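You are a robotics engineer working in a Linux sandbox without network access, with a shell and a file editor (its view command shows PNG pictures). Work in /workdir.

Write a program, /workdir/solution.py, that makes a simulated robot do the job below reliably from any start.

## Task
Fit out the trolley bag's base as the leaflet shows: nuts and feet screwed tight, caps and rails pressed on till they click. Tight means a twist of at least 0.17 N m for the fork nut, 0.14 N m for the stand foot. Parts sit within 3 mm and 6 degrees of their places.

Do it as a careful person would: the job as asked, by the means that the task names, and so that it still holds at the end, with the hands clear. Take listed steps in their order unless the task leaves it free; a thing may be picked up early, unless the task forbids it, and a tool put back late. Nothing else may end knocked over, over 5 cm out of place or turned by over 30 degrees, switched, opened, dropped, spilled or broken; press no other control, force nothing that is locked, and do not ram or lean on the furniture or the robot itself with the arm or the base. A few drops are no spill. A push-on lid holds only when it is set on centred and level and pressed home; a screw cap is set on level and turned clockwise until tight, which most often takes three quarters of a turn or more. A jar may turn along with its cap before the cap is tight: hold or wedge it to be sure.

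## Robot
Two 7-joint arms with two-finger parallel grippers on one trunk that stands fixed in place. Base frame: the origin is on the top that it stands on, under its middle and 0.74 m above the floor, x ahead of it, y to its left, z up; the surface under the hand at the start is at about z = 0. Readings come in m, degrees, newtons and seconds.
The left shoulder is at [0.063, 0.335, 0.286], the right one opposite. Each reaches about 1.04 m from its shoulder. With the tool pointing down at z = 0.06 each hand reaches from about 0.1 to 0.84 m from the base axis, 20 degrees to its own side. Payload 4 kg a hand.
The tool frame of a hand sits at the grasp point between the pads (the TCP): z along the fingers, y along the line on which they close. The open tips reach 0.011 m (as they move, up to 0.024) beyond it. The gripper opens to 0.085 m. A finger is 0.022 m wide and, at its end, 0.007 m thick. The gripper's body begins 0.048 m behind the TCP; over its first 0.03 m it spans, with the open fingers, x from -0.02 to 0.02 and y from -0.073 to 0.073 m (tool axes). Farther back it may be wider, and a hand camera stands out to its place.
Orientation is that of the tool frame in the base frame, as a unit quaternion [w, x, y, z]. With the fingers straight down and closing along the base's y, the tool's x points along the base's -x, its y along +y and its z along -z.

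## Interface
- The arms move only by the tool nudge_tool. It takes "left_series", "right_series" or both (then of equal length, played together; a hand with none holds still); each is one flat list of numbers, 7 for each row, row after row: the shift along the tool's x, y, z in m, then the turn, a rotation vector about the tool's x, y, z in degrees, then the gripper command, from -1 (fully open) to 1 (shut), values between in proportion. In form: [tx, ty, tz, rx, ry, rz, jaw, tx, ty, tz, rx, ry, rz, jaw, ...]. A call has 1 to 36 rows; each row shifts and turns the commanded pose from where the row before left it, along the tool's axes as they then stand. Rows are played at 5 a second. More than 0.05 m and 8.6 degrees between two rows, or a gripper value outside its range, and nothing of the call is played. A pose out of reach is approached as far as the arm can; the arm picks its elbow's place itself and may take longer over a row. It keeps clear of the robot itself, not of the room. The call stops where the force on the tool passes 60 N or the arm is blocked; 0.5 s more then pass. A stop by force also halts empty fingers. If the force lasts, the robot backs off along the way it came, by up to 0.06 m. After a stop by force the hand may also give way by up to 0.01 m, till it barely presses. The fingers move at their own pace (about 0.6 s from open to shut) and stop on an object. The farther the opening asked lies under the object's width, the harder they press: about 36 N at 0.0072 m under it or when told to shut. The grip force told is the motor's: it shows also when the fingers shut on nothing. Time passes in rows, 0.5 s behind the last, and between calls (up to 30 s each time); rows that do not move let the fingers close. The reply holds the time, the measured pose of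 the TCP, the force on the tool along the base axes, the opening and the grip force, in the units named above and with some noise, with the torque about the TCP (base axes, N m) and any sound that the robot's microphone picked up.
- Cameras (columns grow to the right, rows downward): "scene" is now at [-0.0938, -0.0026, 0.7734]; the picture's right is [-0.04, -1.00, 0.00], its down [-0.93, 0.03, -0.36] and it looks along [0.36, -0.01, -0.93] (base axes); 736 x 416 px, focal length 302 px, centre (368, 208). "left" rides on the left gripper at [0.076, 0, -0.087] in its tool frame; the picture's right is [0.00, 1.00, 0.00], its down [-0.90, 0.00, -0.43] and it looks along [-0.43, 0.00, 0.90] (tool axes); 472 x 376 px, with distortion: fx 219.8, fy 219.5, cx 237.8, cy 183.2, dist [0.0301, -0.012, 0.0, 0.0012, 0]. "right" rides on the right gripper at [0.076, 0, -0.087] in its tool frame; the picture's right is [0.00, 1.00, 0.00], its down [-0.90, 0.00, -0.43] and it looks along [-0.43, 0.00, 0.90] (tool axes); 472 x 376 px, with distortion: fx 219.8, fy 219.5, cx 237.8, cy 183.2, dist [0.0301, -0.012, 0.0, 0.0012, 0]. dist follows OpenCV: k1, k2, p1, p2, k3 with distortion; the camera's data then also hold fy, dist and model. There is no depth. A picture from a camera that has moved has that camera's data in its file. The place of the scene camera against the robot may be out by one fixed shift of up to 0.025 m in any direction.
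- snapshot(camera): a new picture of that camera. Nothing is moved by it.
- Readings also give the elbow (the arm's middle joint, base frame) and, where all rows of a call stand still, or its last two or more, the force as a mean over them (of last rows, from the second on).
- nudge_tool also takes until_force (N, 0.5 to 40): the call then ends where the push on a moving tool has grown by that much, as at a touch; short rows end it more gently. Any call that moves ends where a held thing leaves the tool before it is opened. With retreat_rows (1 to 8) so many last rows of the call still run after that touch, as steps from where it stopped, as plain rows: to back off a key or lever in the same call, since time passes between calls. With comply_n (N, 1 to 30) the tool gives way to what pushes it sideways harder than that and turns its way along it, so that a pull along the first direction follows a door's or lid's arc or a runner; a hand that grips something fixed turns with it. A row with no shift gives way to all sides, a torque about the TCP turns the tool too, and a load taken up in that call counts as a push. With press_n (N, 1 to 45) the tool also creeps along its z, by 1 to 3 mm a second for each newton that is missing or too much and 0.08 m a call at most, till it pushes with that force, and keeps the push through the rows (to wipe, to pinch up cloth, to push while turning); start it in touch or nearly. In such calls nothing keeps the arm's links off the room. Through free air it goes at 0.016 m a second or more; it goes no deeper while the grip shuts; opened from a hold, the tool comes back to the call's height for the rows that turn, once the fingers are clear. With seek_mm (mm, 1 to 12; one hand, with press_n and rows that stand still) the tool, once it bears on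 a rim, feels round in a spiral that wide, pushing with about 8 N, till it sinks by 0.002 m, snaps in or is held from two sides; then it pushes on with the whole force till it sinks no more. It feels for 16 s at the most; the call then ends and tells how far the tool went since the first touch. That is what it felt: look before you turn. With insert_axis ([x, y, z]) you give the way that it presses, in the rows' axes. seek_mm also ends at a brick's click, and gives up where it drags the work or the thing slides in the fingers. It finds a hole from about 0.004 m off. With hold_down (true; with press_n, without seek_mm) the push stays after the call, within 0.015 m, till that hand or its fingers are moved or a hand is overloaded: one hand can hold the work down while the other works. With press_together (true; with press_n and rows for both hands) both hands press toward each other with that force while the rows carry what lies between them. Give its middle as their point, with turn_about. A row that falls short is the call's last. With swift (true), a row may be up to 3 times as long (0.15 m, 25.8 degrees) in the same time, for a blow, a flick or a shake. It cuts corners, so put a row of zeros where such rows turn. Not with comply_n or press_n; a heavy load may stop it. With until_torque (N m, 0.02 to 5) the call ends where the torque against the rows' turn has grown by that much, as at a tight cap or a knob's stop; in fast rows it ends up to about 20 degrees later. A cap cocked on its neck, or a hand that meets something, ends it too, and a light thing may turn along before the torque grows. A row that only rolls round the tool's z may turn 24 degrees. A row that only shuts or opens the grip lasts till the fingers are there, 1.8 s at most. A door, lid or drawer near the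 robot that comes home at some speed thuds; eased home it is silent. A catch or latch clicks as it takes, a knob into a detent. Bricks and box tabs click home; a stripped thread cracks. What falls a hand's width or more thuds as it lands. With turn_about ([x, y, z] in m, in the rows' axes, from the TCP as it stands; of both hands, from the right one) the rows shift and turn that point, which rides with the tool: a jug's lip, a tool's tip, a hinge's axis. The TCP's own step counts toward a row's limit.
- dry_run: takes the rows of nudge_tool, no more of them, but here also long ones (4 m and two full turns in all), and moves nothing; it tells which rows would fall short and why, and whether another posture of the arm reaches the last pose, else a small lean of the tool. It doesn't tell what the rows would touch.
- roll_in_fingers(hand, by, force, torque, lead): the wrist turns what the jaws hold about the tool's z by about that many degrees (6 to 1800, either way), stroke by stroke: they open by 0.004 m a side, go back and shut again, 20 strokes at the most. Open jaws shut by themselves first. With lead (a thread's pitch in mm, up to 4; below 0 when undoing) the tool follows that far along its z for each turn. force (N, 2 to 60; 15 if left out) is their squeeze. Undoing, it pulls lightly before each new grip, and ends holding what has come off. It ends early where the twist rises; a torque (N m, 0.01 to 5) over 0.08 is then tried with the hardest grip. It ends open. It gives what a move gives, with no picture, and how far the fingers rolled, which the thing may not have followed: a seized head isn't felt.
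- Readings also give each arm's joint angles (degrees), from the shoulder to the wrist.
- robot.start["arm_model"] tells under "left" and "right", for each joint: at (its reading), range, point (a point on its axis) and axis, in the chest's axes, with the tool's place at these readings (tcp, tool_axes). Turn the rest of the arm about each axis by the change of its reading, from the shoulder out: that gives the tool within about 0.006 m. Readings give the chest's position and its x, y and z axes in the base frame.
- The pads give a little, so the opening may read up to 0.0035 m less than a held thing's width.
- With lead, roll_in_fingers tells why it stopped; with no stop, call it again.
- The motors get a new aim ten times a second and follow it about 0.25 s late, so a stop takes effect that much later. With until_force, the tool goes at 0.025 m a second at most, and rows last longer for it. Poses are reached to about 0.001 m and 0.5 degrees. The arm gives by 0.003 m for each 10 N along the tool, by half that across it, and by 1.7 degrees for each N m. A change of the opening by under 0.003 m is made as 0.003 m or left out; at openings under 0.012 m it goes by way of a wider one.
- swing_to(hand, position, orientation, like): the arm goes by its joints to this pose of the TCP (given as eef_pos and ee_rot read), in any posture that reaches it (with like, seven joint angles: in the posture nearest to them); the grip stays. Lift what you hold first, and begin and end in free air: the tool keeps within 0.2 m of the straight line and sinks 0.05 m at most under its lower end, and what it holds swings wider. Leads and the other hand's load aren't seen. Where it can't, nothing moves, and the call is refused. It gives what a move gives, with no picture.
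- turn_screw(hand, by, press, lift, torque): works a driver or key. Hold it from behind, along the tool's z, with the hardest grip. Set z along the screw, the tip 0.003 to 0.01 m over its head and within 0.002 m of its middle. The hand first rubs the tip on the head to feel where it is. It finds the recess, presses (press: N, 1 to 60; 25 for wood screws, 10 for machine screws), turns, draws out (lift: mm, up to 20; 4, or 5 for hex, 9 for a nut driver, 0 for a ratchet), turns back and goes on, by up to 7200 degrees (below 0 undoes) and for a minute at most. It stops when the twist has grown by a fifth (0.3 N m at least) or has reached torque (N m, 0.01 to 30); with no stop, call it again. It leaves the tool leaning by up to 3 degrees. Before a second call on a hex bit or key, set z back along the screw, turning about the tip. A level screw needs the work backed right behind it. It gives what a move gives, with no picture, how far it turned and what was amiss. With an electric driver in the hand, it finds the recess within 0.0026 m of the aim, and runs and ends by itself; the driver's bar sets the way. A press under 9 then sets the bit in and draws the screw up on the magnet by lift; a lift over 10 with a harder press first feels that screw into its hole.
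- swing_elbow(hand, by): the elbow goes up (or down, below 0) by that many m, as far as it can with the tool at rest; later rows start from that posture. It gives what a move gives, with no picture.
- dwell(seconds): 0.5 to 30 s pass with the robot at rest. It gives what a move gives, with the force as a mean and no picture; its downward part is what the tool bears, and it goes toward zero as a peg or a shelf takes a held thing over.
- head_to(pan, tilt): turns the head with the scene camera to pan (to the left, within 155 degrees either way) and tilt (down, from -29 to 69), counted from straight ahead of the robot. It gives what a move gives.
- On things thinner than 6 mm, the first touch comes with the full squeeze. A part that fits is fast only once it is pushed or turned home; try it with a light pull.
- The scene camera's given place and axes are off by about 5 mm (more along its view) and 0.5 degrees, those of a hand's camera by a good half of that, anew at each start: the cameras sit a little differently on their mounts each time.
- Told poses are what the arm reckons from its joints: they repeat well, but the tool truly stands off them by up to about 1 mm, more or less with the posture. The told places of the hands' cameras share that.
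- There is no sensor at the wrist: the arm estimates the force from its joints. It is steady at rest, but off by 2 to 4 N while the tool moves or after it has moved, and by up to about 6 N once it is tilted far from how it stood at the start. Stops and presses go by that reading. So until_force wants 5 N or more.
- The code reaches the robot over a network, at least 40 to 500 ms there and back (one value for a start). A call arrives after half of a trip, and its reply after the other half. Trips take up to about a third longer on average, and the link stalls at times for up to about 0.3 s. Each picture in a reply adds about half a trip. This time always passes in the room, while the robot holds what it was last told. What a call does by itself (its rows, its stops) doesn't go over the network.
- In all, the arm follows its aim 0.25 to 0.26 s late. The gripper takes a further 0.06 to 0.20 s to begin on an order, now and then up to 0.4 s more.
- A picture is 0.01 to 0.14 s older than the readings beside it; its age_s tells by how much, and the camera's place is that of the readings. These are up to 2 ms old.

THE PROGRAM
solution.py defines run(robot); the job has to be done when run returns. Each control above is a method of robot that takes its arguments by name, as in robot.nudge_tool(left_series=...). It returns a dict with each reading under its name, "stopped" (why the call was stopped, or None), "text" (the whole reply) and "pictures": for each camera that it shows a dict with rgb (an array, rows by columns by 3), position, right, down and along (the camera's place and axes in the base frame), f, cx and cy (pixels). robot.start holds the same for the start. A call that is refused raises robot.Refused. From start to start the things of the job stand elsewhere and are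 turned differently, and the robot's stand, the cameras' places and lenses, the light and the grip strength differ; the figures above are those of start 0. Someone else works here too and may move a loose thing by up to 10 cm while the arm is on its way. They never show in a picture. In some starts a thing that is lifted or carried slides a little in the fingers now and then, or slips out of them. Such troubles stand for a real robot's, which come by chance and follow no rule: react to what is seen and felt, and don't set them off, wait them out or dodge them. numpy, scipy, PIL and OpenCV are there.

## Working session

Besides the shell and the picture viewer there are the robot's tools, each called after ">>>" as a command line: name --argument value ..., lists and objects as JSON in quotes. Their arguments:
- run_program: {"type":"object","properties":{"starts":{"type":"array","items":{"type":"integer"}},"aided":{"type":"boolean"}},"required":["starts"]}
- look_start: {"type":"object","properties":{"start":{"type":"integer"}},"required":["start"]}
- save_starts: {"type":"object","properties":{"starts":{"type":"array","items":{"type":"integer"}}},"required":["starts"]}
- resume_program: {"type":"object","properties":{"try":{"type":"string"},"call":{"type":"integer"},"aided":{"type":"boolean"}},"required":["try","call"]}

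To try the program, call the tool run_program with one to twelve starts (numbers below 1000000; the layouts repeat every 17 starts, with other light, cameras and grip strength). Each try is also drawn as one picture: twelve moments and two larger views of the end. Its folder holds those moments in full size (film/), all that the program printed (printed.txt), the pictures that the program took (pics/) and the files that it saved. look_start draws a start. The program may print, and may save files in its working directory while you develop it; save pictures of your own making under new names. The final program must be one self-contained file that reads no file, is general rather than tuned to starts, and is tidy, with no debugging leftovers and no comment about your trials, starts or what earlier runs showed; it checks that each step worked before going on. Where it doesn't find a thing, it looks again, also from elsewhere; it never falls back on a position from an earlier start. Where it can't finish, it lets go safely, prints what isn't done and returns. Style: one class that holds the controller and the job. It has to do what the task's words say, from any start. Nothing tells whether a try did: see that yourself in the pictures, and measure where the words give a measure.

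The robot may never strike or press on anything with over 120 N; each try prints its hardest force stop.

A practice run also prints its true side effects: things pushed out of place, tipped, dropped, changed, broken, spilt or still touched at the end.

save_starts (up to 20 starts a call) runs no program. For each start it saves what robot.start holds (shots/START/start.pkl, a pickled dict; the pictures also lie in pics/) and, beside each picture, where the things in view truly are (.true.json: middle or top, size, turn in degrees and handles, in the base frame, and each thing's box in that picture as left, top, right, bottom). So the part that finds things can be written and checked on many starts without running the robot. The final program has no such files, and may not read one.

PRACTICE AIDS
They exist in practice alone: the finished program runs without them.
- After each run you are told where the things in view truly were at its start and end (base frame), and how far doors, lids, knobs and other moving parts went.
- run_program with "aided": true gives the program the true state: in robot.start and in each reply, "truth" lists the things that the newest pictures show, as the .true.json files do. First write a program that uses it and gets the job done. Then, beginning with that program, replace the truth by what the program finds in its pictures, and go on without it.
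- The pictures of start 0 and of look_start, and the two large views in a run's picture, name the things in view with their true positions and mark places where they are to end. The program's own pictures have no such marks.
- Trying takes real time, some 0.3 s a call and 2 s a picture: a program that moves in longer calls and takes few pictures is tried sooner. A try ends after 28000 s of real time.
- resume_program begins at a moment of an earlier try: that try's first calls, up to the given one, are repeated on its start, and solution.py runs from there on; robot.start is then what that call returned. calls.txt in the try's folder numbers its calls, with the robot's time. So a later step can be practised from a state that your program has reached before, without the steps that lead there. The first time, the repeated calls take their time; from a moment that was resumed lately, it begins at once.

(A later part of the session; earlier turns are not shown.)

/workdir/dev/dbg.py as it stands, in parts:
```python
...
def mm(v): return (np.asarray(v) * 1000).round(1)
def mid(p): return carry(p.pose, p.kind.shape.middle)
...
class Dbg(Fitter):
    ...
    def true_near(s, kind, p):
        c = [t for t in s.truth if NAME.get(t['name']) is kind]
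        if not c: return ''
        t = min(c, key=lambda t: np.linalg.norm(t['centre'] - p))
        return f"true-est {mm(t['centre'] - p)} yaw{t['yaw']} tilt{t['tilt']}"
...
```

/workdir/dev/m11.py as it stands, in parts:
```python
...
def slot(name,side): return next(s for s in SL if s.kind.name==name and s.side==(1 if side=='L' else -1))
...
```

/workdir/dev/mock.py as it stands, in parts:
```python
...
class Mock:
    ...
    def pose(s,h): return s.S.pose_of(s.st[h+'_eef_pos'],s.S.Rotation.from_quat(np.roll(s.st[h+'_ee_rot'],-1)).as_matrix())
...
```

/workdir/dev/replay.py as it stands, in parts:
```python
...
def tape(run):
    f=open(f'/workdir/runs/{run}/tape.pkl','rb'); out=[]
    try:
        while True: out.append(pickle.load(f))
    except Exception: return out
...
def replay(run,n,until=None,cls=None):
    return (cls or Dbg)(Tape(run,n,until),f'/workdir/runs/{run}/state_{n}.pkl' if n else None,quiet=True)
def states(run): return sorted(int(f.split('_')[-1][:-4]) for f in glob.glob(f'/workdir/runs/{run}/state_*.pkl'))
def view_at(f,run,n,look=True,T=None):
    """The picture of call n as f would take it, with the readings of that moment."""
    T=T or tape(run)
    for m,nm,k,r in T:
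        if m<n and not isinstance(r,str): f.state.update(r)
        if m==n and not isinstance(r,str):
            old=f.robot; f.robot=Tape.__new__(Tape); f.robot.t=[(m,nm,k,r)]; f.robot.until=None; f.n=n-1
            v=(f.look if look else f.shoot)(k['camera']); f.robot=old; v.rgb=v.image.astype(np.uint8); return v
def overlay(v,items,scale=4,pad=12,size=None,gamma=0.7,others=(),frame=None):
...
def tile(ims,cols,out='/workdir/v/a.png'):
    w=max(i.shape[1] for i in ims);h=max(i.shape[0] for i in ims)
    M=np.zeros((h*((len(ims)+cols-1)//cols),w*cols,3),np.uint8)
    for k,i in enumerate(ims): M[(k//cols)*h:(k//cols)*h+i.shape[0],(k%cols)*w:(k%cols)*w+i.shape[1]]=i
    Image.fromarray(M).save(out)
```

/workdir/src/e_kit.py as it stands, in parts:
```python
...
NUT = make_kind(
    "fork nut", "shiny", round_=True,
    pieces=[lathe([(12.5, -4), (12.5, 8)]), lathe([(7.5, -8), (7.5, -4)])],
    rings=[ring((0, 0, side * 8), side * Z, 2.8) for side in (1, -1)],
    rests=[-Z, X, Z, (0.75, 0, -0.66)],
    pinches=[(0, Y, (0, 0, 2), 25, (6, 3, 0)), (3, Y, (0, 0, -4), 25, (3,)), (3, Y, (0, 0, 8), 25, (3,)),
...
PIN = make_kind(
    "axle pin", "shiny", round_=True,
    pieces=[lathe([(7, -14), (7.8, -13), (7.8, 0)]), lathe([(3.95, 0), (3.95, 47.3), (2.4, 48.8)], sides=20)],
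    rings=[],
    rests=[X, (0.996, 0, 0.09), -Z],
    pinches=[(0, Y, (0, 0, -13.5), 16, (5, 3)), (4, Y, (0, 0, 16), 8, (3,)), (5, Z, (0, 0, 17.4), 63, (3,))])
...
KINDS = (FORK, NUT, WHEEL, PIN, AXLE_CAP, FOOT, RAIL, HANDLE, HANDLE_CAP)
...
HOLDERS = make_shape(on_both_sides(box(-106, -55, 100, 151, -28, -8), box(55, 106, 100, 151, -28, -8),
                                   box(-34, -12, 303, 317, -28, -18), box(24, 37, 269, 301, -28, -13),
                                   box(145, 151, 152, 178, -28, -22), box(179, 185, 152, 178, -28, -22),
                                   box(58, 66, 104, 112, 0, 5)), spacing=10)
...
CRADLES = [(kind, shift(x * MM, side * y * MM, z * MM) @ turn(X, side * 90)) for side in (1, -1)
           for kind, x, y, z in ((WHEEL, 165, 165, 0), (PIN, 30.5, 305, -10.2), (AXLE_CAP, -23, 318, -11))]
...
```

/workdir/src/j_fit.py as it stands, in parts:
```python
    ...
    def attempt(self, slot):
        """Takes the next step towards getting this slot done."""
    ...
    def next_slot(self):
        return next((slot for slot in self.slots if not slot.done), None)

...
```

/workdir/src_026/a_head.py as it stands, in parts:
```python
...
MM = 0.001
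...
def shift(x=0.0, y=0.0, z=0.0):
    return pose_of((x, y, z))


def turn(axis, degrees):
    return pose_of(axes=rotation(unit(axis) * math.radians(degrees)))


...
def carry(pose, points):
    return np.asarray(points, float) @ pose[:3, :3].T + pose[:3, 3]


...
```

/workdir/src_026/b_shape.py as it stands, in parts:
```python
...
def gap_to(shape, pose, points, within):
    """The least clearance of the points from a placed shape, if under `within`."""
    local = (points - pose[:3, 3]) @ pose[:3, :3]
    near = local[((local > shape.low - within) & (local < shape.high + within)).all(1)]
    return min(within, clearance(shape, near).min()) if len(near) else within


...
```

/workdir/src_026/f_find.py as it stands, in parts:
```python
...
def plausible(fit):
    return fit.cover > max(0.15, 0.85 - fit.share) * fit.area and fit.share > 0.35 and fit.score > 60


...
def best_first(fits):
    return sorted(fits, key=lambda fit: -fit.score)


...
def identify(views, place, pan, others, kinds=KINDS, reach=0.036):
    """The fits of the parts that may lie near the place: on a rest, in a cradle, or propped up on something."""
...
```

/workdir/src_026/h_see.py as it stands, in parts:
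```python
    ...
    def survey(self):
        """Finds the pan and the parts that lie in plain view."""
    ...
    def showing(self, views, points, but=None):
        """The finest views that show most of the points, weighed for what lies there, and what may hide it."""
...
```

```bash
cd /workdir && cat src/f_find.py; ls dev
```

```text
# ---------------------------------------------------------------- telling parts from the bench

SURFACES = np.array([(81, 109, 95), (180, 151, 112), (203, 66, 83)], np.float32)  # mat, wood, pan
COARSE = 4  # pixels to a cell of the coarse masks
WALL = 0.5  # how much a shiny wall counts


def ramp(value, low, high):
    return np.clip((value - low) / (high - low), 0, 1)


def widened(mask, pixels):
    return cv2.dilate(mask.astype(np.uint8), cv2.getStructuringElement(cv2.MORPH_ELLIPSE, (2 * pixels + 1,) * 2)) > 0


def redness(view):
    red, green, blue = view.image.transpose(2, 0, 1)
    return ((red > 1.8 * green) & (blue > 0.85 * green)).astype(np.float32)


def spot_pan(view):
    """The pose of the red patch that has the pan's size, or None."""
    _, labels, stats, _ = cv2.connectedComponentsWithStats(redness(view).astype(np.uint8))
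    for label in np.flatnonzero(stats[1:, cv2.CC_STAT_AREA] > 1000) + 1:
        points = on_level(view, np.argwhere(labels == label)[:, ::-1], PAN_TOP)[:, :2]
        centre, sides, angle = cv2.minAreaRect(points.astype(np.float32))
        if np.abs(np.sort(sides) - (PAN.high - PAN.low)[:2]).sum() < 0.05:
            return shift(*centre, PAN_TOP) @ turn(Z, (angle + 90 * (sides[0] > sides[1]) + 90) % 180 - 90)
    return None


def has_moved(pan, view):
    """Whether the view shows the pan's red beside where the pan is thought to be."""
    pixels = np.argwhere((redness(view) * (view.blind == 0))[::COARSE, ::COARSE])[:, ::-1] * COARSE
    if not len(pixels):
        return False
    gaps = np.min([clearance(PAN, carry(inverse(pan), on_level(view, pixels, height)))
                   for height in np.linspace(BOARD_TOP, PAN_TOP, 8)], axis=0)
    return ((gaps > 0.005) & (gaps < 0.11)).sum() * (COARSE * pixel_size(view, pan[:3, 3])) ** 2 > 500 * MM ** 2


def levelled(pan):
    return shift(*pan[:2, 3], PAN_TOP) @ turn(Z, heading(pan[:3, 0]))


def draw(canvas, shape, pixels, chosen=None):
    """Fills the shape's pieces, given the pixels of all its corners; or only what the chosen corners span."""
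    ends = np.cumsum([len(piece) for piece in shape.pieces[:-1]], dtype=int)
    for index in np.split(np.arange(len(pixels)), ends) if chosen is None else [chosen]:
        cv2.fillConvexPoly(canvas, cv2.convexHull((pixels[index] * 16).round().astype(np.int32)), 1, cv2.LINE_8, 4)
    return canvas


def silhouette(view, shape, pose):
    canvas, corners = np.zeros(view.image.shape[:2], np.uint8), carry(pose, shape.corners)
    if ((corners - view.pose[:3, 3]) @ view.pose[:3, 2]).max() > 0.02:
        draw(canvas, shape, project(view, corners))
    return canvas > 0


def imprint(size, kind, pixels, heights):
    """How plainly the part shows in each pixel: a shiny part's walls mirror the bench, so only its top is sure to."""
    canvas = draw(np.zeros(size, np.float32), kind.shape, pixels)
    if kind.colours != "shiny":
        return canvas
    return draw(canvas * WALL, kind.shape, pixels, heights > heights.max() - 0.3 * np.ptp(heights))


def read_colours(view, pan, room):
    """Marks where the view is blocked, and how much each pixel differs from the bare bench."""
    height, width = view.image.shape[:2]
    grid = np.mgrid[:height // COARSE, :width // COARSE][::-1].reshape(2, -1).T * COARSE + (COARSE - 1) / 2
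    eye, rays = view.pose[:3, 3], unit(rays_through(view, grid))

    def hit(shape, pose=pan):
        return first_hit(shape, carry(inverse(pose), eye), rays @ pose[:3, :3])

    def picture(mask):
        return cv2.resize(mask.reshape(height // COARSE, -1).astype(np.float32), (width, height)) > 0.3

    ground = carry(inverse(room), on_level(view, grid, 0))[:, :2]
    blocked = ((ground < WORK_AREA.min(0)[:2]) | (ground > WORK_AREA.max(0)[:2])).any(1)
    for solid in ((BACKDROP, room), *view.hands):
        blocked |= np.isfinite(hit(*solid))
    for start, end, radius in view.links:
        balls = np.linspace(start, end, 2 + int(np.linalg.norm(end - start) / 0.025)) - eye
        blocked |= ((balls ** 2).sum(1) - np.maximum(rays @ balls.T, 0) ** 2 < (radius - 0.007) ** 2).any(1)
    view.blind = widened(picture(blocked), 3).astype(np.uint8)
    on_pan, on_holders = hit(PAN), hit(HOLDERS)
    view.busy = (widened(picture((on_holders < on_pan) | np.isfinite(hit(LETTERING))), 2)
                 | widened(silhouette(view, STUDS, pan), 3))
    surface = np.where(on_pan < on_holders, 2, np.isfinite(np.minimum(hit(BOARD), on_pan)).astype(int))
    smooth = cv2.GaussianBlur(view.image, (0, 0), 0.7)
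    shown = ~blocked if (~blocked).sum() > 50 else np.ones(len(grid), bool)
    smooth /= np.median(sample(smooth, grid[shown]) / SURFACES[surface[shown]], axis=0).clip(0.2).astype(np.float32)
    near = [widened(picture(surface == k), 5) for k in range(3)]
    difference = np.full((height, width), 9, np.float32)
    palette = [(SURFACES[0], near[0], 0.4), (SURFACES[1], near[1], 0.5)]
    palette += [(SURFACES[2] + sheen, near[2], 0.25) for sheen in (-20, 0, 25)]
    palette += [(SURFACES[2] + share * (SURFACES[k] - SURFACES[2]), near[2] & near[k], 0.4)
                for k in (0, 1) for share in (0.25, 0.5, 0.75)]
    for colour, where, shade in palette:
        light = np.clip(smooth[where] @ colour / (colour @ colour), shade, 1.4)[:, None]
        off = np.linalg.norm(smooth[where] / light - colour, axis=1) / np.linalg.norm(colour)
        difference[where] = np.minimum(difference[where], off)
    view.matter, view.tone = ramp(difference, 0.045, 0.105).astype(np.float32), smooth
    view.likeness = {kind.colours: likeness(view, kind.colours) for kind in KINDS}


def likeness(view, colours):
    """For each pixel, from -1 to 1, whether it may show a part of these colours."""
    red, green, blue = view.tone.transpose(2, 0, 1)
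    yellow = ramp(1 - blue / (green + 8), 0.4, 0.55) * ramp(green / (red + 8), 0.5, 0.65)
    bright = (red + green + blue) / 3
    fitting = {"yellow": yellow,
               "shiny": (1 - yellow) * ramp(bright, 25, 75),
               "grey": (1 - yellow) * ramp(bright, 5, 45) * ramp(bright, 220, 160),
               "dark": (1 - yellow) * ramp(bright, 150, 80)}[colours]
    bare = 0.35 if colours == "shiny" else 1
    return (view.matter * (1.5 * fitting - 0.5) - bare * (1 - view.matter)).astype(np.float32)


def weigh(view, others):
    """Prepares the view's evidence for parts beyond those that are known."""
    taken = np.zeros(view.blind.shape, bool)
    for shape, pose in others:
        taken |= silhouette(view, shape, pose)
    view.trust = (np.where(view.busy, 0.3, 1) * (view.blind == 0) * ~widened(taken, 2)).astype(np.float32)
    view.evidence = {colours: like * view.trust for colours, like in view.likeness.items()}


def ground_under(pan, points, inset=0.0):
    """The height of the pan, the board or the mat under each point."""
    local = carry(inverse(pan), points)
    inside = [np.minimum(local - shape.low, shape.high - local)[:, :2].min(1) > inset for shape in (PAN, BOARD)]
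    return np.select(inside, (PAN_TOP, BOARD_TOP), 0)


def settled(kind, rest, pose, pan):
    """The pose let down on the bench on that rest.

    It tips over the board's edge where its middle lies beyond that, or nearly so if it was tipped before.
    """
    middle, down = carry(pose, kind.skin.mean(0)), pose[:3, :3] @ rest
    pose = pose_of(middle) @ aligning(down, -Z) @ pose_of(-middle) @ pose
    x, y = carry(inverse(pan), middle)[:2]
    edges = [(x - BOARD.high[0], Y), (BOARD.low[0] - x, -Y), (y - BOARD.high[1], -X), (BOARD.low[1] - y, X)]
    hinge, best = pan[:3, :3] @ max(edges, key=lambda edge: edge[0])[1], None
    points = carry(pose, kind.skin)
    inset = 3 * MM * (ground_under(pan, points, 3 * MM).max() == 0)
    across = np.ptp(ground_under(pan, points[points[:, 2] < points[:, 2].min() + 1.5 * MM], inset)) > 0
    middle = middle + np.cross(hinge, Z) * 0.25 * kind.shape.radius * (across and angle_between(down, -Z) > 3)
    for angle in range(0, 56 if across else 1, 2):
        tipped = pose_of(middle) @ turn(hinge, angle) @ pose_of(-middle) @ pose
        points = carry(tipped, kind.skin)
        lift = (ground_under(pan, points, inset) - points[:, 2]).max()
        if best and lift > best[0] + 0.2 * MM:
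            break
        if not best or lift < best[0] - 0.02 * MM:
            best = lift, moved(tipped, Z * lift)
    return best[1]


def straddles(pan, points, margin=0.0):
    """Whether the points lie over an edge of the board or the pan, or that near to one."""
    return np.ptp(ground_under(pan, np.vstack([points + margin * way for way in (X, -X, Y, -Y)]))) > 0


def stances(kind, rest):
    """The part on this rest at all headings, its middle over the origin."""
    base = aligning(rest, -Z)
    base[:3, 3] = -carry(base, kind.shape.middle)
    base[2, 3] -= carry(base, kind.shape.corners)[:, 2].min()
    poses = [turn(Z, yaw) @ base for yaw in range(0, 360, 15)]
    half = any(apart(poses[0] @ twin, poses[12])[1] < 5 for twin in kind.twins)
    return poses[:1] if kind.round and abs(rest[2]) == 1 else poses[:12] if half else poses


def screen(views, place, kinds, reach):
    """Slides each stance's shadow over the views' evidence near the place; yields the best scores and poses."""
    cell = 2 * MM
    half, moves = 60, round(reach / cell)
    steps = np.arange(-half - moves, half + moves + 1) * cell
    plane = place + np.stack(np.meshgrid(steps, steps, 0), -1).reshape(-1, 3)
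    flattened = []
    for view in views:
        pixels = project(view, plane).reshape(len(steps), -1, 2)
        inside = in_frame(view, pixels, 0)
        flattened.append({colours: sample(evidence, pixels) * inside for colours, evidence in view.evidence.items()})
    for kind in kinds:
        distinct = 40 if kind.shape.radius < 0.02 else 130
        for rest in kind.rests:
            tried = []
            for stance in stances(kind, rest):
                corners, total = carry(stance, kind.shape.corners), 0
                for view, flat in zip(views, flattened):
                    eye = view.pose[:3, 3] - place
                    shadow = (eye + (corners - eye) * (eye[2] / np.maximum(eye[2] - corners[:, 2:], 0.01)))[:, :2]
                    shadow = np.clip(shadow / cell + half, 0, 2 * half)
                    (left, top), (right, bottom) = shadow.min(0).astype(int), shadow.max(0).astype(int) + 1
                    template = imprint((bottom - top, right - left), kind, shadow - (left, top), corners[:, 2])
                    total += cv2.matchTemplate(flat[kind.colours][top:bottom + 2 * moves, left:right + 2 * moves],
                                               template, cv2.TM_CCORR)
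                _, score, _, (x, y) = cv2.minMaxLoc(total)
                tried.append((score, moved(stance, place + np.array([x - moves, y - moves, 0]) * cell)))
            while tried:
                score, pose = max(tried, key=lambda entry: entry[0])
                yield score, kind, rest, pose
                tried = [entry for entry in tried if apart(entry[1], pose)[1] > distinct]


def pixel_size(view, point):
    return np.linalg.norm(point - view.pose[:3, 3]) / view.focal[0]


def scored(fit, kind, views):
    """Adds how well the fitted part explains the views."""
    fit.kind, fit.area, fit.cover, corners = kind, 1e-9, 0, carry(fit.pose, kind.shape.corners)
    for view in views:
        plain = imprint(view.trust.shape, kind, project(view, corners), corners[:, 2])
        evidence = view.evidence[kind.colours]
        fit.area += (plain * view.trust).sum()
        fit.cover += (evidence * np.where(evidence > 0, plain > 0, plain))[plain > 0].sum()
    fit.score = fit.cover * (0.7 + 0.5 * fit.share) + 12 * (fit.agreed - 0.4 * fit.length)
    return fit


def plausible(fit):
    return fit.cover > max(0.15, 0.85 - fit.share) * fit.area and fit.share > 0.35 and fit.score > 60


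def stands_out(fit, view):
    """Whether the fitted part's colours differ from those around it, as a patch of glare's don't."""
    inside = silhouette(view, fit.kind.shape, fit.pose)
    core = ~widened(~inside, 1) & (view.trust > 0)
    around = widened(inside, 5) & ~widened(inside, 2) & (view.trust > 0)
    if min(core.sum(), around.sum()) < 5:
        return True
    return np.abs(np.log((view.tone[core] + 10) / np.median(view.tone[around] + 10, axis=0))).max(1).mean() > 0.16


def examine(kind, pose, views, pan, others, rest=None, spreads=(10, 10, 1, 0.7, 0.7, 15), slack=0.008, rounds=2):
    """Fits a part near the pose; given a rest, it lies on the bench with that side down."""
    middle = carry(pose, kind.shape.middle)
    reach = np.clip(slack / min(pixel_size(view, middle) for view in views), 3, 14)
    for _ in range(rounds):
        if rest is not None:
            pose = settled(kind, rest, pose, pan)
        fit = refine(kind.shape, pose, views, (reach, max(2, reach / 2)), (pose, stiffness(spreads)), others)
        pose, reach = fit.pose, max(2, reach / 3)
    fit.rest, fit.cradle = rest, None
    return scored(fit, kind, views)


def examine_cradle(kind, cradle, views, pan, others):
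    """Fits a part that lies in this cradle, which gives it its height and its heading."""
    fit = examine(kind, pan @ cradle, views, pan, others, spreads=(3, 3, 0.01, 0.01, 0.01, 0.05), slack=0.005)
    fit.cradle = cradle
    return fit


def middle_of(part):
    return carry(part.pose, part.kind.shape.middle)


def turned_over(kind, pose, angle):
    """The pose with the part turned about its x, keeping about the same room."""
    middle = kind.skin.mean(0)
    return pose @ pose_of(middle) @ turn(X, angle) @ pose_of(-middle)


def same_lie(a, b):
    """Whether two fits show the same kind of part lying in the same way."""
    return (a.kind is b.kind and np.linalg.norm(middle_of(a) - middle_of(b)) < 3 * MM
            and np.einsum("ij,kij->k", a.pose[:3, :3], (b.pose @ b.kind.twins)[:, :3, :3]).max() > 2.9)


def best_first(fits):
    return sorted(fits, key=lambda fit: -fit.score)


def resting_fits(views, place, pan, others, kinds, reach):
    """The fits of parts that may lie near the place on one of their rests."""
    ranked, rough = sorted(screen(views, place, kinds, reach), key=lambda entry: -entry[0]), []
    for score, kind, rest, pose in ranked[:30]:
        if score > 0.55 * ranked[0][0] > 0:
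            tips = (0, 5) if kind.shape.radius > 0.03 and straddles(pan, carry(pose, kind.skin)) else (0,)
            rough += [examine(kind, pose @ turn(np.cross(rest, X + Y + Z), tip), views, pan, others, rest,
                              slack=kind.shape.radius / 6 + 0.002, rounds=1) for tip in tips]
    rough = best_first(rough)
    distinct = [fit for rank, fit in enumerate(rough) if not any(same_lie(fit, better) for better in rough[:rank])]
    fits = [examine(fit.kind, fit.pose, views, pan, others, fit.rest, slack=0.003) for fit in distinct[:8]]
    for fit in best_first(fits)[:2]:
        if fit.kind in LOOKALIKES:
            pose = turned_over(fit.kind, fit.pose, 180)
            rest = max(fit.kind.rests, key=lambda rest: -pose[2, :3] @ rest)
            fits.append(examine(fit.kind, pose, views, pan, others, rest, slack=0.003))
    for fit in fits:
        fit.score -= 0.04 * abs(fit.score) * (fit.rest @ fit.kind.rests[0] < 0.99)
    return fits


def identify(views, place, pan, others, kinds=KINDS, reach=0.036):
    """The fits of the parts that may lie near the place: on a rest, in a cradle, or propped up on something."""
    place = np.r_[place[:2], ground_under(pan, [place])]
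    fits = resting_fits(views, place, pan, others, kinds, reach)
    for kind, pose in CRADLES:
        if kind in kinds and np.linalg.norm(carry(pan @ pose, kind.shape.middle)[:2] - place[:2]) < reach + 0.01:
            fits.append(examine_cradle(kind, pose, views, pan, others))
            fits[-1].score *= 1.5
    props = [(HOLDERS, pan), (STUDS, pan), *others]
    for fit in best_first(fits)[:3]:
        points = carry(fit.pose, fit.kind.skin)
        propped = (straddles(pan, points, 0.004)
                   or any(gap_to(*prop, points, 0.004) < 0.004 for prop in props if prop[0] is not PAN)
                   or any(along_segment(a, b, points).min() < radius + 0.004 for a, b, radius in views[0].links))
        if propped and fit.share < 0.65 and fit.cradle is None:
            free = examine(fit.kind, fit.pose, views, pan, others, spreads=(5, 5, 4, 15, 15, 15), rounds=3)
            free.score -= 0.1 * abs(free.score) + 80
            points = carry(free.pose, free.kind.skin)
            if any(gap_to(*prop, points, 0.003) < 0.003 for prop in props + [(TABLE, pan), (BOARD, pan)]):
                fits.append(free)
    return fits


def visible(view, points, others):
    """Which of the points the view shows."""
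    pixels = project(view, points)
    seen = in_frame(view, pixels) & (sample(view.blind, pixels) == 0)
    for shape, pose in others:
        eye = carry(inverse(pose), view.pose[:3, 3])
        seen &= first_hit(shape, eye, carry(inverse(pose), points) - eye) > 0.995
    return seen


def blobs(view, pan):
    """The places where the view shows matter that no known part explains, the largest first."""
    mask = (view.matter * view.trust > 0.5).astype(np.uint8)
    mask = cv2.morphologyEx(mask, cv2.MORPH_OPEN, np.ones((3, 3), np.uint8))
    depth = cv2.distanceTransform(mask, cv2.DIST_L2, 3)
    count, labels = cv2.connectedComponents(mask)
    inland = ~widened(np.pad(view.blind[1:-1, 1:-1], 1, constant_values=1), 7)
    found = []
    for label in np.flatnonzero(np.bincount(labels[inland], minlength=count)[1:] >= 12) + 1:
        pixels = np.argwhere(labels == label)[:, ::-1]
        depths = depth[labels == label]
        core = pixels[depths.argmax()]
        level = ground_under(pan, on_level(view, core, PAN_TOP + 0.008))[0]
        if level < PAN_TOP:
            level = min(BOARD_TOP, ground_under(pan, on_level(view, core, BOARD_TOP + 0.01))[0])
        points = on_level(view, pixels, level + 0.012)
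        size = pixel_size(view, points[depths.argmax()])
        near = points[np.linalg.norm(points - points[depths.argmax()], axis=1) < 0.045]
        if depths.max() * size > 3 * MM and len(near) * size ** 2 > 90 * MM ** 2:
            found.append((len(near) * size ** 2, near.mean(0)))
    return [place for _, place in sorted(found, key=lambda entry: -entry[0])]


def righting(kind, rest, away):
    """How far the part may be tipped off this rest, onto its edge in that direction, and still surely fall back.

    Also how high its middle must rise for it to tumble off the rest in any way but by rolling.
    """
    corners = kind.shape.corners - kind.skin.mean(0)
    height, rolls = (corners @ rest).max(), kind.round and abs(rest[2]) < 0.9
    footprint = corners[corners @ rest > height - 0.6 * MM]
    axes = [Z] if rolls else [axis for axis in (X, Y, Z) if abs(axis @ rest) < 0.9]
    ways = [away] + [side * axis for axis in axes for side in (1, -1)]
    widths = (footprint @ unit(np.cross(np.cross(rest, ways), rest)).T).max(0)
    return max(0, math.degrees(math.atan2(widths[0], height)) - 7), math.hypot(widths[1:].min(), height)


armconst.py
base.py
cam.py
camlist.py
crops.py
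dbg.py
e1.py
e10.py
e11.py
e12.py
e12a.py
e12b.py
e2.py
e3.py
e4.py
e5.py
e6.py
e7.py
e8.py
e9.py
endview.py
full.py
k1.py
lab.py
m1.py
m10.py
m11.py
m12.py
m13.py
m14.py
m15.py
m16.py
m17.py
m2.py
m3.py
m4.py
m5.py
m6.py
m7.py
m8.py
m9.py
mkviews.py
mock.py
n1.py
n2.py
n3.py
n4.py
np0.py
np1.py
np2.py
p1.py
p2.py
p3.py
p4.py
pall.sh
pins.py
pins2.py
pp.py
q1.py
q2.py
q3.py
q4.py
q5.py
q6.py
q7.py
r1.py
r2.py
r3.py
r4.py
r5.py
r6.py
replay.py
res.py
s1.py
s2.py
s3.py
same.py
stray.py
t1.py
t2.py
t3.py
takes.py
tilt.py
top.py
tort.py
v1.py
v10.py
v2.py
v3.py
v4.py
v5.py
v6.py
v7.py
v8.py
v9.py
vis.py
```

```bash
cd /workdir && cat dev/replay.py dev/crops.py dev/camlist.py; cat dev/same.py; ls runs/028_start135 | head -30; ls runs/028_start135/pics | head -20
```

```text
"""exec this: f=replay(run, n) gives a Dbg at state n whose robot answers from the tape."""
import sys,pickle,glob,json,os
src=''.join(open(f).read() for f in sorted(glob.glob('/workdir/src/[a-y]_*.py')))+open('/workdir/dev/dbg.py').read()
exec(compile(src,'core','exec'))
from PIL import Image
def tape(run):
    f=open(f'/workdir/runs/{run}/tape.pkl','rb'); out=[]
    try:
        while True: out.append(pickle.load(f))
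    except Exception: return out
class End(Exception): pass
class Tape:
    class Refused(Exception): pass
    def __init__(s,run,n,until=None):
        s.t=[e for e in tape(run) if e[0]>n or (e[0]==n and isinstance(e[3],str))]; s.until=until
        s.start={} if n else pickle.load(open(f'/workdir/runs/{run}/start.pkl','rb'))
    def __getattr__(s,name):
        def go(**k):
            if not s.t: raise End('tape ends')
            n,nm,kk,r=s.t.pop(0)
            if s.until and n>s.until: raise End(n)
            if nm!=name: raise End(f'diverged at {n}: {name} against {nm}')
            if isinstance(r,str): raise s.Refused(r)
            return {**r,'pictures':{c:{**p,'rgb':cv2.imdecode(p['rgb'],-1)} for c,p in r['pictures'].items()}}
        return go
def replay(run,n,until=None,cls=None):
    return (cls or Dbg)(Tape(run,n,until),f'/workdir/runs/{run}/state_{n}.pkl' if n else None,quiet=True)
def states(run): return sorted(int(f.split('_')[-1][:-4]) for f in glob.glob(f'/workdir/runs/{run}/state_*.pkl'))
def view_at(f,run,n,look=True,T=None):
    """The picture of call n as f would take it, with the readings of that moment."""
    T=T or tape(run)
    for m,nm,k,r in T:
        if m<n and not isinstance(r,str): f.state.update(r)
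        if m==n and not isinstance(r,str):
            old=f.robot; f.robot=Tape.__new__(Tape); f.robot.t=[(m,nm,k,r)]; f.robot.until=None; f.n=n-1
            v=(f.look if look else f.shoot)(k['camera']); f.robot=old; v.rgb=v.image.astype(np.uint8); return v
def overlay(v,items,scale=4,pad=12,size=None,gamma=0.7,others=(),frame=None):
    E=[seen_edges(s,p,v,others) for s,p in items]
    allp=np.vstack([project(v,carry(p,s.corners)) for s,p in (frame or items)])
    lo=np.maximum(allp.min(0)-pad,0).astype(int); hi=np.minimum(allp.max(0)+pad,v.image.shape[1::-1]).astype(int)
    if size: scale=size/max(hi-lo)
    crop=(255*(v.image[lo[1]:hi[1],lo[0]:hi[0]]/255.)**gamma).astype(np.uint8)
    im=cv2.resize(crop,None,fx=scale,fy=scale,interpolation=cv2.INTER_CUBIC)
    for k,e in enumerate(E):
        for q,o in zip(e.pixels,e.outline):
            a=(q-lo+0.5)*scale-0.5
            cv2.circle(im,tuple(np.round(a).astype(int)),1,[(0,255,0),(0,255,255),(255,255,0),(255,0,255)][k%4],-1)
    return im
def tile(ims,cols,out='/workdir/v/a.png'):
    w=max(i.shape[1] for i in ims);h=max(i.shape[0] for i in ims)
    M=np.zeros((h*((len(ims)+cols-1)//cols),w*cols,3),np.uint8)
    for k,i in enumerate(ims): M[(k//cols)*h:(k//cols)*h+i.shape[0],(k%cols)*w:(k%cols)*w+i.shape[1]]=i
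    Image.fromarray(M).save(out)
"""crops.py RUN x y z from to [half]: crops round a point from that try's pictures"""
import sys, glob, json, re
import numpy as np, cv2
run = sys.argv[1]; p = np.array(sys.argv[2:5], float); a, b = map(int, sys.argv[5:7]); half = float(sys.argv[7]) if len(sys.argv) > 7 else 0.05
tiles = []
for f in sorted(glob.glob(f'runs/{run}/pics/*.json'), key=lambda f: int(f.split('/')[-1].split('_')[0])):
    n = int(f.split('/')[-1].split('_')[0])
    if not a <= n <= b: continue
    c = json.load(open(f)); l = np.array([c['right'], c['down'], c['along']]) @ (p - c['position'])
    if l[2] < 0.03: continue
    u, v = l[:2] / l[2] * c['f'] + (c['cx'], c['cy'])
    im = cv2.imread(f[:-5] + '.png')
    if not (0 <= u < im.shape[1] and 0 <= v < im.shape[0]): continue
    r = half / l[2] * c['f']; s = 90 / r
    t = cv2.warpAffine(im, np.array([[s, 0, 90 - s * u], [0, s, 90 - s * v]]), (180, 180), flags=cv2.INTER_CUBIC)
    cv2.putText(t, f.split('/')[-1][:-5] + f' {l[2]:.2f}', (2, 12), 0, 0.42, (255, 255, 0), 1); tiles.append(t)
print(len(tiles)); tiles = tiles[:48]
while len(tiles) % 8: tiles.append(0 * tiles[0])
cv2.imwrite('v/a.png', np.vstack([np.hstack(tiles[i:i + 8]) for i in range(0, len(tiles), 8)]))
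import sys, glob, json, numpy as np
run = sys.argv[1]; a, b = map(int, sys.argv[2:4])
calls = [l.split() for l in open(f'runs/{run}/calls.txt')]; snaps = [c for c in calls if c[3] == 'snapshot']
fs = [f for f in sorted(glob.glob(f'runs/{run}/pics/*.json'), key=lambda f: int(f.split('/')[-1].split('_')[0])) if not f.split('/')[-1].startswith('000')]
for f, s in zip(fs, snaps):
    if a <= int(s[0]) <= b:
        c = json.load(open(f)); R = np.array([c['right'], c['down'], c['along']]).T
        C = np.array([[0, 1, 0], [-0.9028, 0, -0.4301], [-0.4301, 0, 0.9028]]).T; T = R @ C.T
        print(s[0], s[1], f.split('/')[-1][:-5], ((np.array(c['position']) - T @ (0.0763, 0, -0.0866)) * 1000).round().astype(int), 'lean', round(np.degrees(np.arccos(np.clip(-T[2, 2], -1, 1)))), 'yaw', round(np.degrees(np.arctan2(T[1, 1], T[0, 1]))))
"""same.py srcdir run: hashes of what the program asks for when replayed from each state"""
import sys,hashlib
exec(open('/workdir/dev/replay.py').read().replace('/workdir/src/','/workdir/'+sys.argv[1]+'/'))
Dbg.log=lambda *a:None
for run in sys.argv[2:]:
    S=([0] if '023' not in run else [])+states(run)
    for st in S[::1 if '023' in run else 2]:
        H=[]; Dbg.note=lambda s,name,k,r,t0: H.append(name+str([np.round(v,5).tolist() if not isinstance(v,str) else v for v in k.values()]))
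        f=replay(run,st); f.out=open(os.devnull,'w')
        try:
            if st: slot=f.next_slot(); slot.tries+=1; f.attempt(slot)
            else: f.survey()
        except (End,Stuck) as e: pass
        print(run,st,len(H),hashlib.md5((''.join(H)+str([desc(p) for p in f.parts])).replace('-0.0,','0.0,').encode()).hexdigest()[:8],flush=True)
calls.txt
film
film.png
log.txt
pics
printed.txt
solution.py
start.pkl
state_111.pkl
state_128.pkl
state_132.pkl
state_145.pkl
state_149.pkl
state_156.pkl
state_167.pkl
state_191.pkl
state_196.pkl
state_215.pkl
state_217.pkl
state_218.pkl
state_219.pkl
state_25.pkl
state_250.pkl
state_276.pkl
state_298.pkl
state_319.pkl
state_410.pkl
state_443.pkl
state_454.pkl
state_47.pkl
000_left.json
000_left.png
000_right.json
000_right.png
000_scene.json
000_scene.png
005_scene.json
005_scene.png
006_scene.json
006_scene.png
009_left.json
009_left.png
011_left.json
011_left.png
014_left.json
014_left.png
016_left.json
016_left.png
019_left.json
019_left.png
```

```bash
cd /workdir && export OMP_NUM_THREADS=1 OPENBLAS_NUM_THREADS=1 && cat > dev/w1.py <<'EOF'
exec(open('/workdir/dev/replay.py').read())
run='028_start135'; T=tape(run); ims=[]
for st,n,kind in ((191,196,NUT),(196,215,NUT),(319,322,PIN),(319,325,PIN)):
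    f=replay(run,st)
    v=view_at(f,run,n,T=T)
    if kind is NUT: items=[(NUT.shape, shift(0.3017,0.0696,0.0495)@turn(Z,63)@turn(Y,90))]
    else: items=[(PIN.shape, f.pan@CRADLES[4][1])]
    ims.append(overlay(v,[],size=480,pad=40,frame=items))
    pl=carry(items[0][1],kind.shape.middle)
    views,others=f.showing([v],pl+0.01*np.array([0*X,X,-X,Y,-Y]),but=min(f.parts,key=lambda p:np.linalg.norm(mid(p)-pl)))
    f.parts=[p for p in f.parts if np.linalg.norm(mid(p)-pl)>0.02]
    views,others=f.showing([v],pl+0.01*np.array([0*X,X,-X,Y,-Y]))
    print(n,len(views))
    if views:
        for fit in best_first(identify(views,pl,f.pan,others,KINDS,0.016))[:6]:
            print('  ',fit.kind.name,mm(mid(fit)),'z%.2f'%fit.pose[2,2],'s%.0f e%.2f cover%.0f area%.0f'%(fit.score,fit.share,fit.cover,fit.area),fit.cradle is not None,plausible(fit))
tile(ims,2)
EOF
python3 dev/w1.py
```

```text
196 t0 snapshot {'camera': 'right'}
196 1
   fork nut [297.3  72.2  48.8] z-0.00 s182 e0.49 cover59 area606 False False
   fork nut [297.4  71.1  49.2] z0.66 s167 e0.50 cover78 area558 False False
   handle cap [318.3  65.3  45.2] z0.00 s142 e0.44 cover131 area278 False True
   fork nut [296.6  67.6  49.5] z0.00 s125 e0.46 cover77 area426 False False
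   handle cap [315.5  63.5  45.2] z0.00 s122 e0.43 cover116 area252 False True
   handle cap [316.1  64.5  45.1] z-0.00 s116 e0.40 cover138 area278 False True
215 t0 snapshot {'camera': 'right'}
215 1
   fork nut [299.8  70.7  49.2] z-0.00 s493 e0.82 cover107 area546 False True
   fork nut [297.8  71.3  49. ] z0.66 s223 e0.53 cover111 area535 False False
   fork nut [296.1  72.5  49.2] z0.00 s199 e0.48 cover94 area584 False False
   fork nut [296.1  72.5  49.2] z0.00 s198 e0.48 cover95 area584 False False
   handle cap [317.1  65.8  45.1] z0.00 s185 e0.48 cover144 area266 False True
   handle cap [316.4  65.9  45.2] z-0.00 s153 e0.43 cover146 area264 False True
322 t0 snapshot {'camera': 'left'}
322 1
   axle pin [ 272.4 -217.2   26.8] z-0.00 s266 e0.51 cover106 area167 True True
   axle pin [ 269.3 -215.    16.4] z-0.00 s263 e0.68 cover86 area173 False True
   axle pin [ 269.9 -214.3   15. ] z-0.09 s230 e0.59 cover102 area126 False True
   fork nut [ 271.4 -236.2   21.2] z-0.00 s160 e0.58 cover71 area132 False True
   axle pin [ 269.7 -211.8    7.8] z-0.09 s157 e0.65 cover101 area127 False True
   fork nut [ 273.8 -236.4   21.3] z-0.00 s80 e0.43 cover72 area128 False True
325 t0 snapshot {'camera': 'left'}
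325 1
   axle pin [ 271.8 -217.6   26.8] z-0.00 s648 e0.55 cover265 area423 True True
   axle pin [ 273.  -214.2   14.9] z-0.09 s449 e0.64 cover220 area233 False True
   axle pin [ 272.8 -212.2    8.4] z-0.12 s379 e0.73 cover200 area217 False True
   axle pin [ 271.4 -213.5   16.4] z0.00 s267 e0.45 cover219 area464 False True
   axle pin [ 271.4 -211.7   10.2] z-0.18 s154 e0.45 cover221 area351 False True
```

View /workdir/v/a.png

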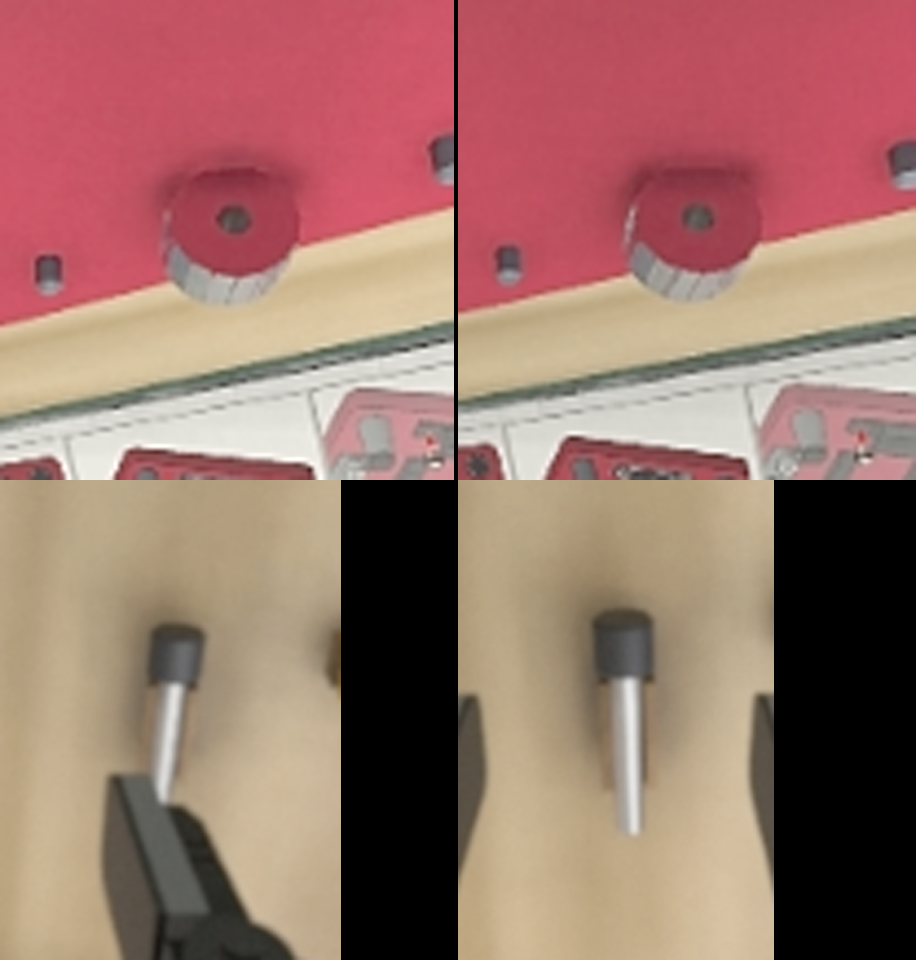

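```bash
cd /workdir && cat bench.sh; ls -t dev | head -30; ls data | head; ls runs | sed 's/_start.*//' | uniq -c | tail -14; du -sh runs; df -h . | tail -1
```

```text
#!/bin/sh
export OMP_NUM_THREADS=1 OPENBLAS_NUM_THREADS=1
D=${D:-data/a.pkl,data/b.pkl}
python3 dev/q3.py $D data/f0.pkl 0/2 $1 & python3 dev/q3.py $D data/f1.pkl 1/2 $1; wait; python3 dev/q4.py $2 | tr -d "'"
w1.py
tilt.py
pins2.py
pins.py
camlist.py
takes.py
crops.py
endview.py
same.py
mock.py
t3.py
res.py
stray.py
q3.py
dbg.py
full.py
np1.py
np2.py
np0.py
top.py
tort.py
q7.py
q5.py
q6.py
q4.py
q2.py
n3.py
q1.py
m17.py
m16.py
a.pkl
b.pkl
c.pkl
d.pkl
f0.pkl
f1.pkl
np
      3 015
     12 016
      1 017
      6 018
     10 019
     12 020
     12 021
     12 022
      1 023
     12 024
     12 025
     12 026
      1 027
      4 028
7.2G	runs
/dev/vda        252G  9.3G   72G  12% /
```

```bash
cd /workdir && cat dev/q3.py dev/q4.py dev/stray.py dev/takes.py; ls -la data
```

```text
"""q3.py data out part/parts: all final fits of each sample"""
exec(open('/workdir/dev/replay.py').read())
def unpack(s):
    V=[]
    for d in s['views']:
        v=Bag(**d); v.image=cv2.imdecode(v.image,-1).astype(np.float32); v.hands=[(hand_model(w).shape,t) for w,t in v.hands]; (lambda v,p: read_colours(v,p,p))(v,s['pan']); V.append(v)
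    f=Fitter.__new__(Fitter); f.pan=s['pan']; f.parts=[Bag(kind=NAME[k],pose=p) for k,p in s['things']]; f.slots=[]
    return f,V
def wide(views,place,pan,others,kinds,reach):
    place=np.r_[place[:2],ground_under(pan,[place])]
    ranked=sorted(screen(views,place,kinds,reach),key=lambda e:-e[0])
    rough=[examine(kind,pose,views,pan,others,rest,slack=kind.shape.radius/6+.002,rounds=1) for score,kind,rest,pose in ranked[:30] if score>.55*ranked[0][0]>0]
    for r,e in zip(rough,ranked): r.screen=e[0]/ranked[0][0]
    rough.sort(key=lambda f:-f.score); out=[]
    for k,r in enumerate(rough):
        if any(o.kind is r.kind and min(apart(o.start,r.pose@t)[1] for t in r.kind.twins)<15 and apart(o.start,r.pose)[0]<.003 for o in out): continue
        fit=examine(r.kind,r.pose,views,pan,others,r.rest,slack=.003); fit.start=r.pose; fit.rank=k; fit.rough=r.score/rough[0].score; fit.screen=r.screen; out.append(fit)
        if len(out)>=14: break
    return out
if __name__=='__main__':
    exec(os.environ.get('X',''))
    i,k=map(int,sys.argv[3].split('/')); out=[]
    S=[s for d in sys.argv[1].split(',') for s in pickle.load(open(d,'rb'))]
    for j,s in list(enumerate(S))[i::k]:
        f,V=unpack(s); c=np.array(s['truth']['centre']); rng=np.random.default_rng(j); place=c+np.r_[rng.normal(0,.003,2),0]
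        shown,others=f.showing(V,place+0.01*np.array([0*X,X,-X,Y,-Y]))
        if not shown or (len(sys.argv)>4 and not any(a in s['key'][0] for a in sys.argv[4].split(','))): continue
        fits=identify(shown,place,f.pan,others,KINDS,.016)
        out.append(dict(j=j,run=s['run'],n=s['n'],key=s['key'],truth=s['truth'],nv=len(shown),grain=[pixel_size(v,c) for v in shown],
            fits=[dict(kind=t.kind.name,pose=t.pose,mid=mid(t),rest=t.rest,default=t.rest is None or t.rest@t.kind.rests[0]>.99,**{a:getattr(t,a,0) for a in('cover','area','agreed','length','share','score','rank','cradle')}) for t in fits]))
    pickle.dump(out,open(sys.argv[2],'wb'))
import pickle,numpy as np,collections,sys,glob
R=[r for f in sorted(glob.glob('/workdir/data/f[0-9]*.pkl')) for r in pickle.load(open(f,'rb'))]
def tilt(t): return np.degrees(np.arccos(np.clip(t['pose'][2,2],-1,1)))
def good(r,t):
    T=r['truth']; return t['kind'] in T['name'] and abs(tilt(t)-T['tilt'])<14 and np.linalg.norm(t['mid']-T['centre'])<.0045
def d(t): return f"{t['kind'][-6:]} t{tilt(t):.0f} c{t['cover']:.0f}/{t['area']:.0f} e{t['share']:.2f} L{t['length']:.0f} r{t['rank']}"
def ev(score,show=False):
    bad=collections.Counter(); none=0
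    for r in R:
        if not r['fits']: continue
        b=max(r['fits'],key=lambda t:score(t,r)); G=[t for t in r['fits'] if good(r,t)]
        if not good(r,b):
            if G: bad[r['key']]+=1
            else: none+=1
            if show: print(r['j'],r['run'],r['n'],r['key'],r['truth']['tilt'],r['nv'],np.round(np.array(r['grain'])*1000,1),'GOT',d(b),f"{np.linalg.norm(b['mid']-r['truth']['centre'])*1000:.0f}mm",'TRUE',G and d(max(G,key=lambda t:score(t,r))))
    return sum(bad.values()),none,dict(bad)
if __name__=='__main__':
    print(len(R),ev(lambda t,r:t['score'],len(sys.argv)>1))
    M=[]
    for r in R:
        G=[t['score'] for t in r['fits'] if good(r,t)]; B=[t['score'] for t in r['fits'] if not(t['kind'] in r['truth']['name'] and abs(tilt(t)-r['truth']['tilt'])<25)]
        if G and B: M.append((max(G)-max(B))/max(G))
    print('margins',np.percentile(M,[2,5,10,25,50]).round(2))
import sys
exec(open('/workdir/dev/replay.py').read())
Dbg.note=lambda *a:None
for run in sys.argv[1:]:
    T=tape(run); S=states(run); res=[]; n=0
    for a,b in zip(S,S[1:]+[10**6]):
        f=replay(run,a); f.robot=None
        for e in T:
            if e[1]=='snapshot' and a<e[0]<=b:
                v=view_at(f,run,e[0],T=T); n+=1
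                if has_moved(f.pan,v): res.append(e[0])
        if '022_start42' in run and a>395: break
    print(run,n,res,flush=True)
import sys, glob, re, math, collections
rows = []
for run in sys.argv[1:]:
    for f in sorted(glob.glob(f'runs/{run}_start*/log.txt')):
        L = open(f).read().split('\n')
        for i, l in enumerate(L):
            if 'until_force' not in l: continue
            prev = [x for x in L[max(0, i - 3):i] if ' again ' in x and 'None' != x.split()[2]]
            if not prev or 'nudge' not in L[i - 1] or 'until_force' in L[i - 1]: continue
            m = re.search(r'again (\w+) ([a-z ]+)\[([^\]]*)\]z(\S+) .*e(\S+) g\S+ cost(\S+) lean(\d+) w(\d+) open(\d+) rest (.*)', prev[-1])
            if not m: continue
            j = next(k for k in range(i, len(L)) if re.search(r'take (True|False)|trouble|===', L[k]))
            ok = 'True' in L[j]
            c = list(map(float, m.group(3).split()))
            seq = []
            for x in L[i:j]:
                t = re.search(r' [lr]\[([^\]]*)\] l(\d+) y(\S+) w(\S+)', x)
                if t: seq.append((list(map(float, t.group(1).split())), float(t.group(4)), 'STOP' in x))
            w = int(m.group(8)); tip = math.sqrt(57.5 ** 2 - (w / 2 - 5.7) ** 2) - 33
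            depth = tip - math.dist(seq[0][0], c)
            rows.append((m.group(2), f.split('/')[1], l.split()[0], ok, m.group(4), m.group(7), w, m.group(9), round(depth, 1), [(s[1], 'S' * s[2]) for s in seq[:3]], 'thud' if any('THUD' in x for x in L[i:j]) else '', c))
cnt = collections.Counter((r[0], r[3]) for r in rows)
print(sorted(cnt.items()))
for r in sorted(rows):
    if not r[3]: print(*r)
print()
for r in sorted(rows):
    if r[3] and r[0] == 'fork nut' and abs(float(r[4])) < 0.5: print(*r[1:9], r[9][1], r[11])
total 303856
drwxr-xr-x  3 agent agent     4096 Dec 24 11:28 .
drwxr-xr-x 17 agent agent     4096 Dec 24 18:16 ..
-rw-r--r--  1 agent agent 68094012 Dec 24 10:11 a.pkl
-rw-r--r--  1 agent agent 83255137 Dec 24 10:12 b.pkl
-rw-r--r--  1 agent agent 83798534 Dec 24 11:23 c.pkl
-rw-r--r--  1 agent agent 74653058 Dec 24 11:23 d.pkl
-rw-r--r--  1 agent agent   655247 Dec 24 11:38 f0.pkl
-rw-r--r--  1 agent agent   663600 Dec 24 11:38 f1.pkl
drwxr-xr-x  2 agent agent     4096 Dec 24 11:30 np
```

```bash
cd /workdir && export OMP_NUM_THREADS=1 OPENBLAS_NUM_THREADS=1 && cat > dev/w2.py <<'EOF'
exec(open('/workdir/dev/replay.py').read())
Dbg.log=lambda *a:None
def note(s,name,k,r,t0):
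    if 'truth' in r: s.truth=r['truth']
Dbg.note=note
old=plausible; oldid=identify
def plausible(fit):
    a=old(fit); b=fit.cover > max(0.15*(fit.kind.colours!='shiny'), 0.85 - fit.share) * fit.area and fit.share > 0.35 and fit.score > 60
    if a!=b: print(run,f.n,sys._getframe(1).f_code.co_name,fit.kind.name,mm(mid(fit)),'e%.2f c%.2f s%.0f'%(fit.share,fit.cover/fit.area,fit.score),f.true_near(fit.kind,mid(fit)),flush=True)
    return a
def identify(views,place,pan,others,kinds=KINDS,reach=0.036):
    fits=oldid(views,place,pan,others,kinds,reach)
    if fits:
        b=best_first(fits)[0]; g=gap_to(HOLDERS,pan,carry(b.pose,b.kind.skin),MM)
        C=[c for c in fits if c.cradle is not None]
        if b.cradle is None and g<-2*MM and old(b): print(run,f.n,'THROUGH',b.kind.name,mm(mid(b)),'gap%.1f e%.2f s%.0f'%(g*1000,b.share,b.score),f.true_near(b.kind,mid(b)),[(c.kind.name,round(c.score),round(c.share,2),old(c)) for c in C],flush=True)
    return fits
for run in sys.argv[1:]:
    for st in [0]+states(run):
        f=replay(run,st); f.out=open(os.devnull,'w')
        try:
            if st: slot=f.next_slot(); slot.tries+=1; f.attempt(slot)
            else: f.survey()
        except (End,Stuck) as e: pass
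EOF
R=$(ls runs | grep -E '^(028|024)_'); A=$(echo "$R" | sed -n '1~2p'); B=$(echo "$R" | sed -n '2~2p'); (python3 dev/w2.py $A > /tmp/w2a.txt 2>&1 & python3 dev/w2.py $B > /tmp/w2b.txt 2>&1; wait); cat /tmp/w2a.txt /tmp/w2b.txt | cut -c1-220
```

```text
Still running in the background as job /tmp/bash_jobs.1000/d0e8f69aad1b (pid 13741).
```

```bash
cat /tmp/bash_jobs.1000/d0e8f69aad1b/stdout
```

```text
024_start51 28 THROUGH wheel fork [ 453.5 -230.6   52.5] gap-2.0 e0.52 s247 true-est [-112.5 -264.4  -28.5] yaw-87.0 tilt0 [('wheel', 130, np.float64(0.96), np.False_)]
024_start57 25 THROUGH axle pin [ 320.7 -268.2   15.2] gap-5.3 e0.62 s416 true-est [ 0.3  1.2 11.8] yaw0.0 tilt90 [('axle pin', 278, np.float64(0.45), np.True_)]
024_start57 31 recognise axle pin [ 320.2 -267.1   26.8] e0.78 c0.15 s472 true-est [0.8 0.1 0.2] yaw0.0 tilt90
024_start61 156 recheck fork nut [447.2  53.7  21.5] e0.78 c0.13 s424 true-est [ 0.8  1.3 -0.5] yaw-23.0 tilt90
024_start61 156 recognise fork nut [447.2  53.7  21.5] e0.78 c0.13 s408 true-est [ 0.8  1.3 -0.5] yaw-23.0 tilt90
024_start61 156 recognise fork nut [447.2  53.7  21.5] e0.78 c0.13 s407 true-est [ 0.8  1.3 -0.5] yaw-23.0 tilt90
024_start61 604 THROUGH handle cap [ 210.7 -109.4   37.2] gap-2.5 e0.52 s415 true-est [-52.7 394.4 -29.2] yaw-60.0 tilt86 []
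024_start52 148 THROUGH axle pin [258.9  70.5  16.5] gap-2.8 e0.44 s177 true-est [ 61.1 137.5  10.5] yaw-180.0 tilt90 []
024_start58 490 THROUGH handle cap [ 262.6 -288.3   17. ] gap-3.3 e0.58 s277 true-est [-38.6 355.3  33. ] yaw-123.0 tilt0 []
028_start135 196 recheck fork nut [300.9  70.4  48.9] e0.84 c0.13 s486 true-est [ 1.1 -0.4  0.1] yaw63.0 tilt90
028_start135 322 THROUGH axle pin [ 273.  -214.4   15. ] gap-5.3 e0.66 s337 true-est [-2.  -2.6 12. ] yaw0.0 tilt90 [('axle pin', 334, np.float64(0.52), np.True_)]
```

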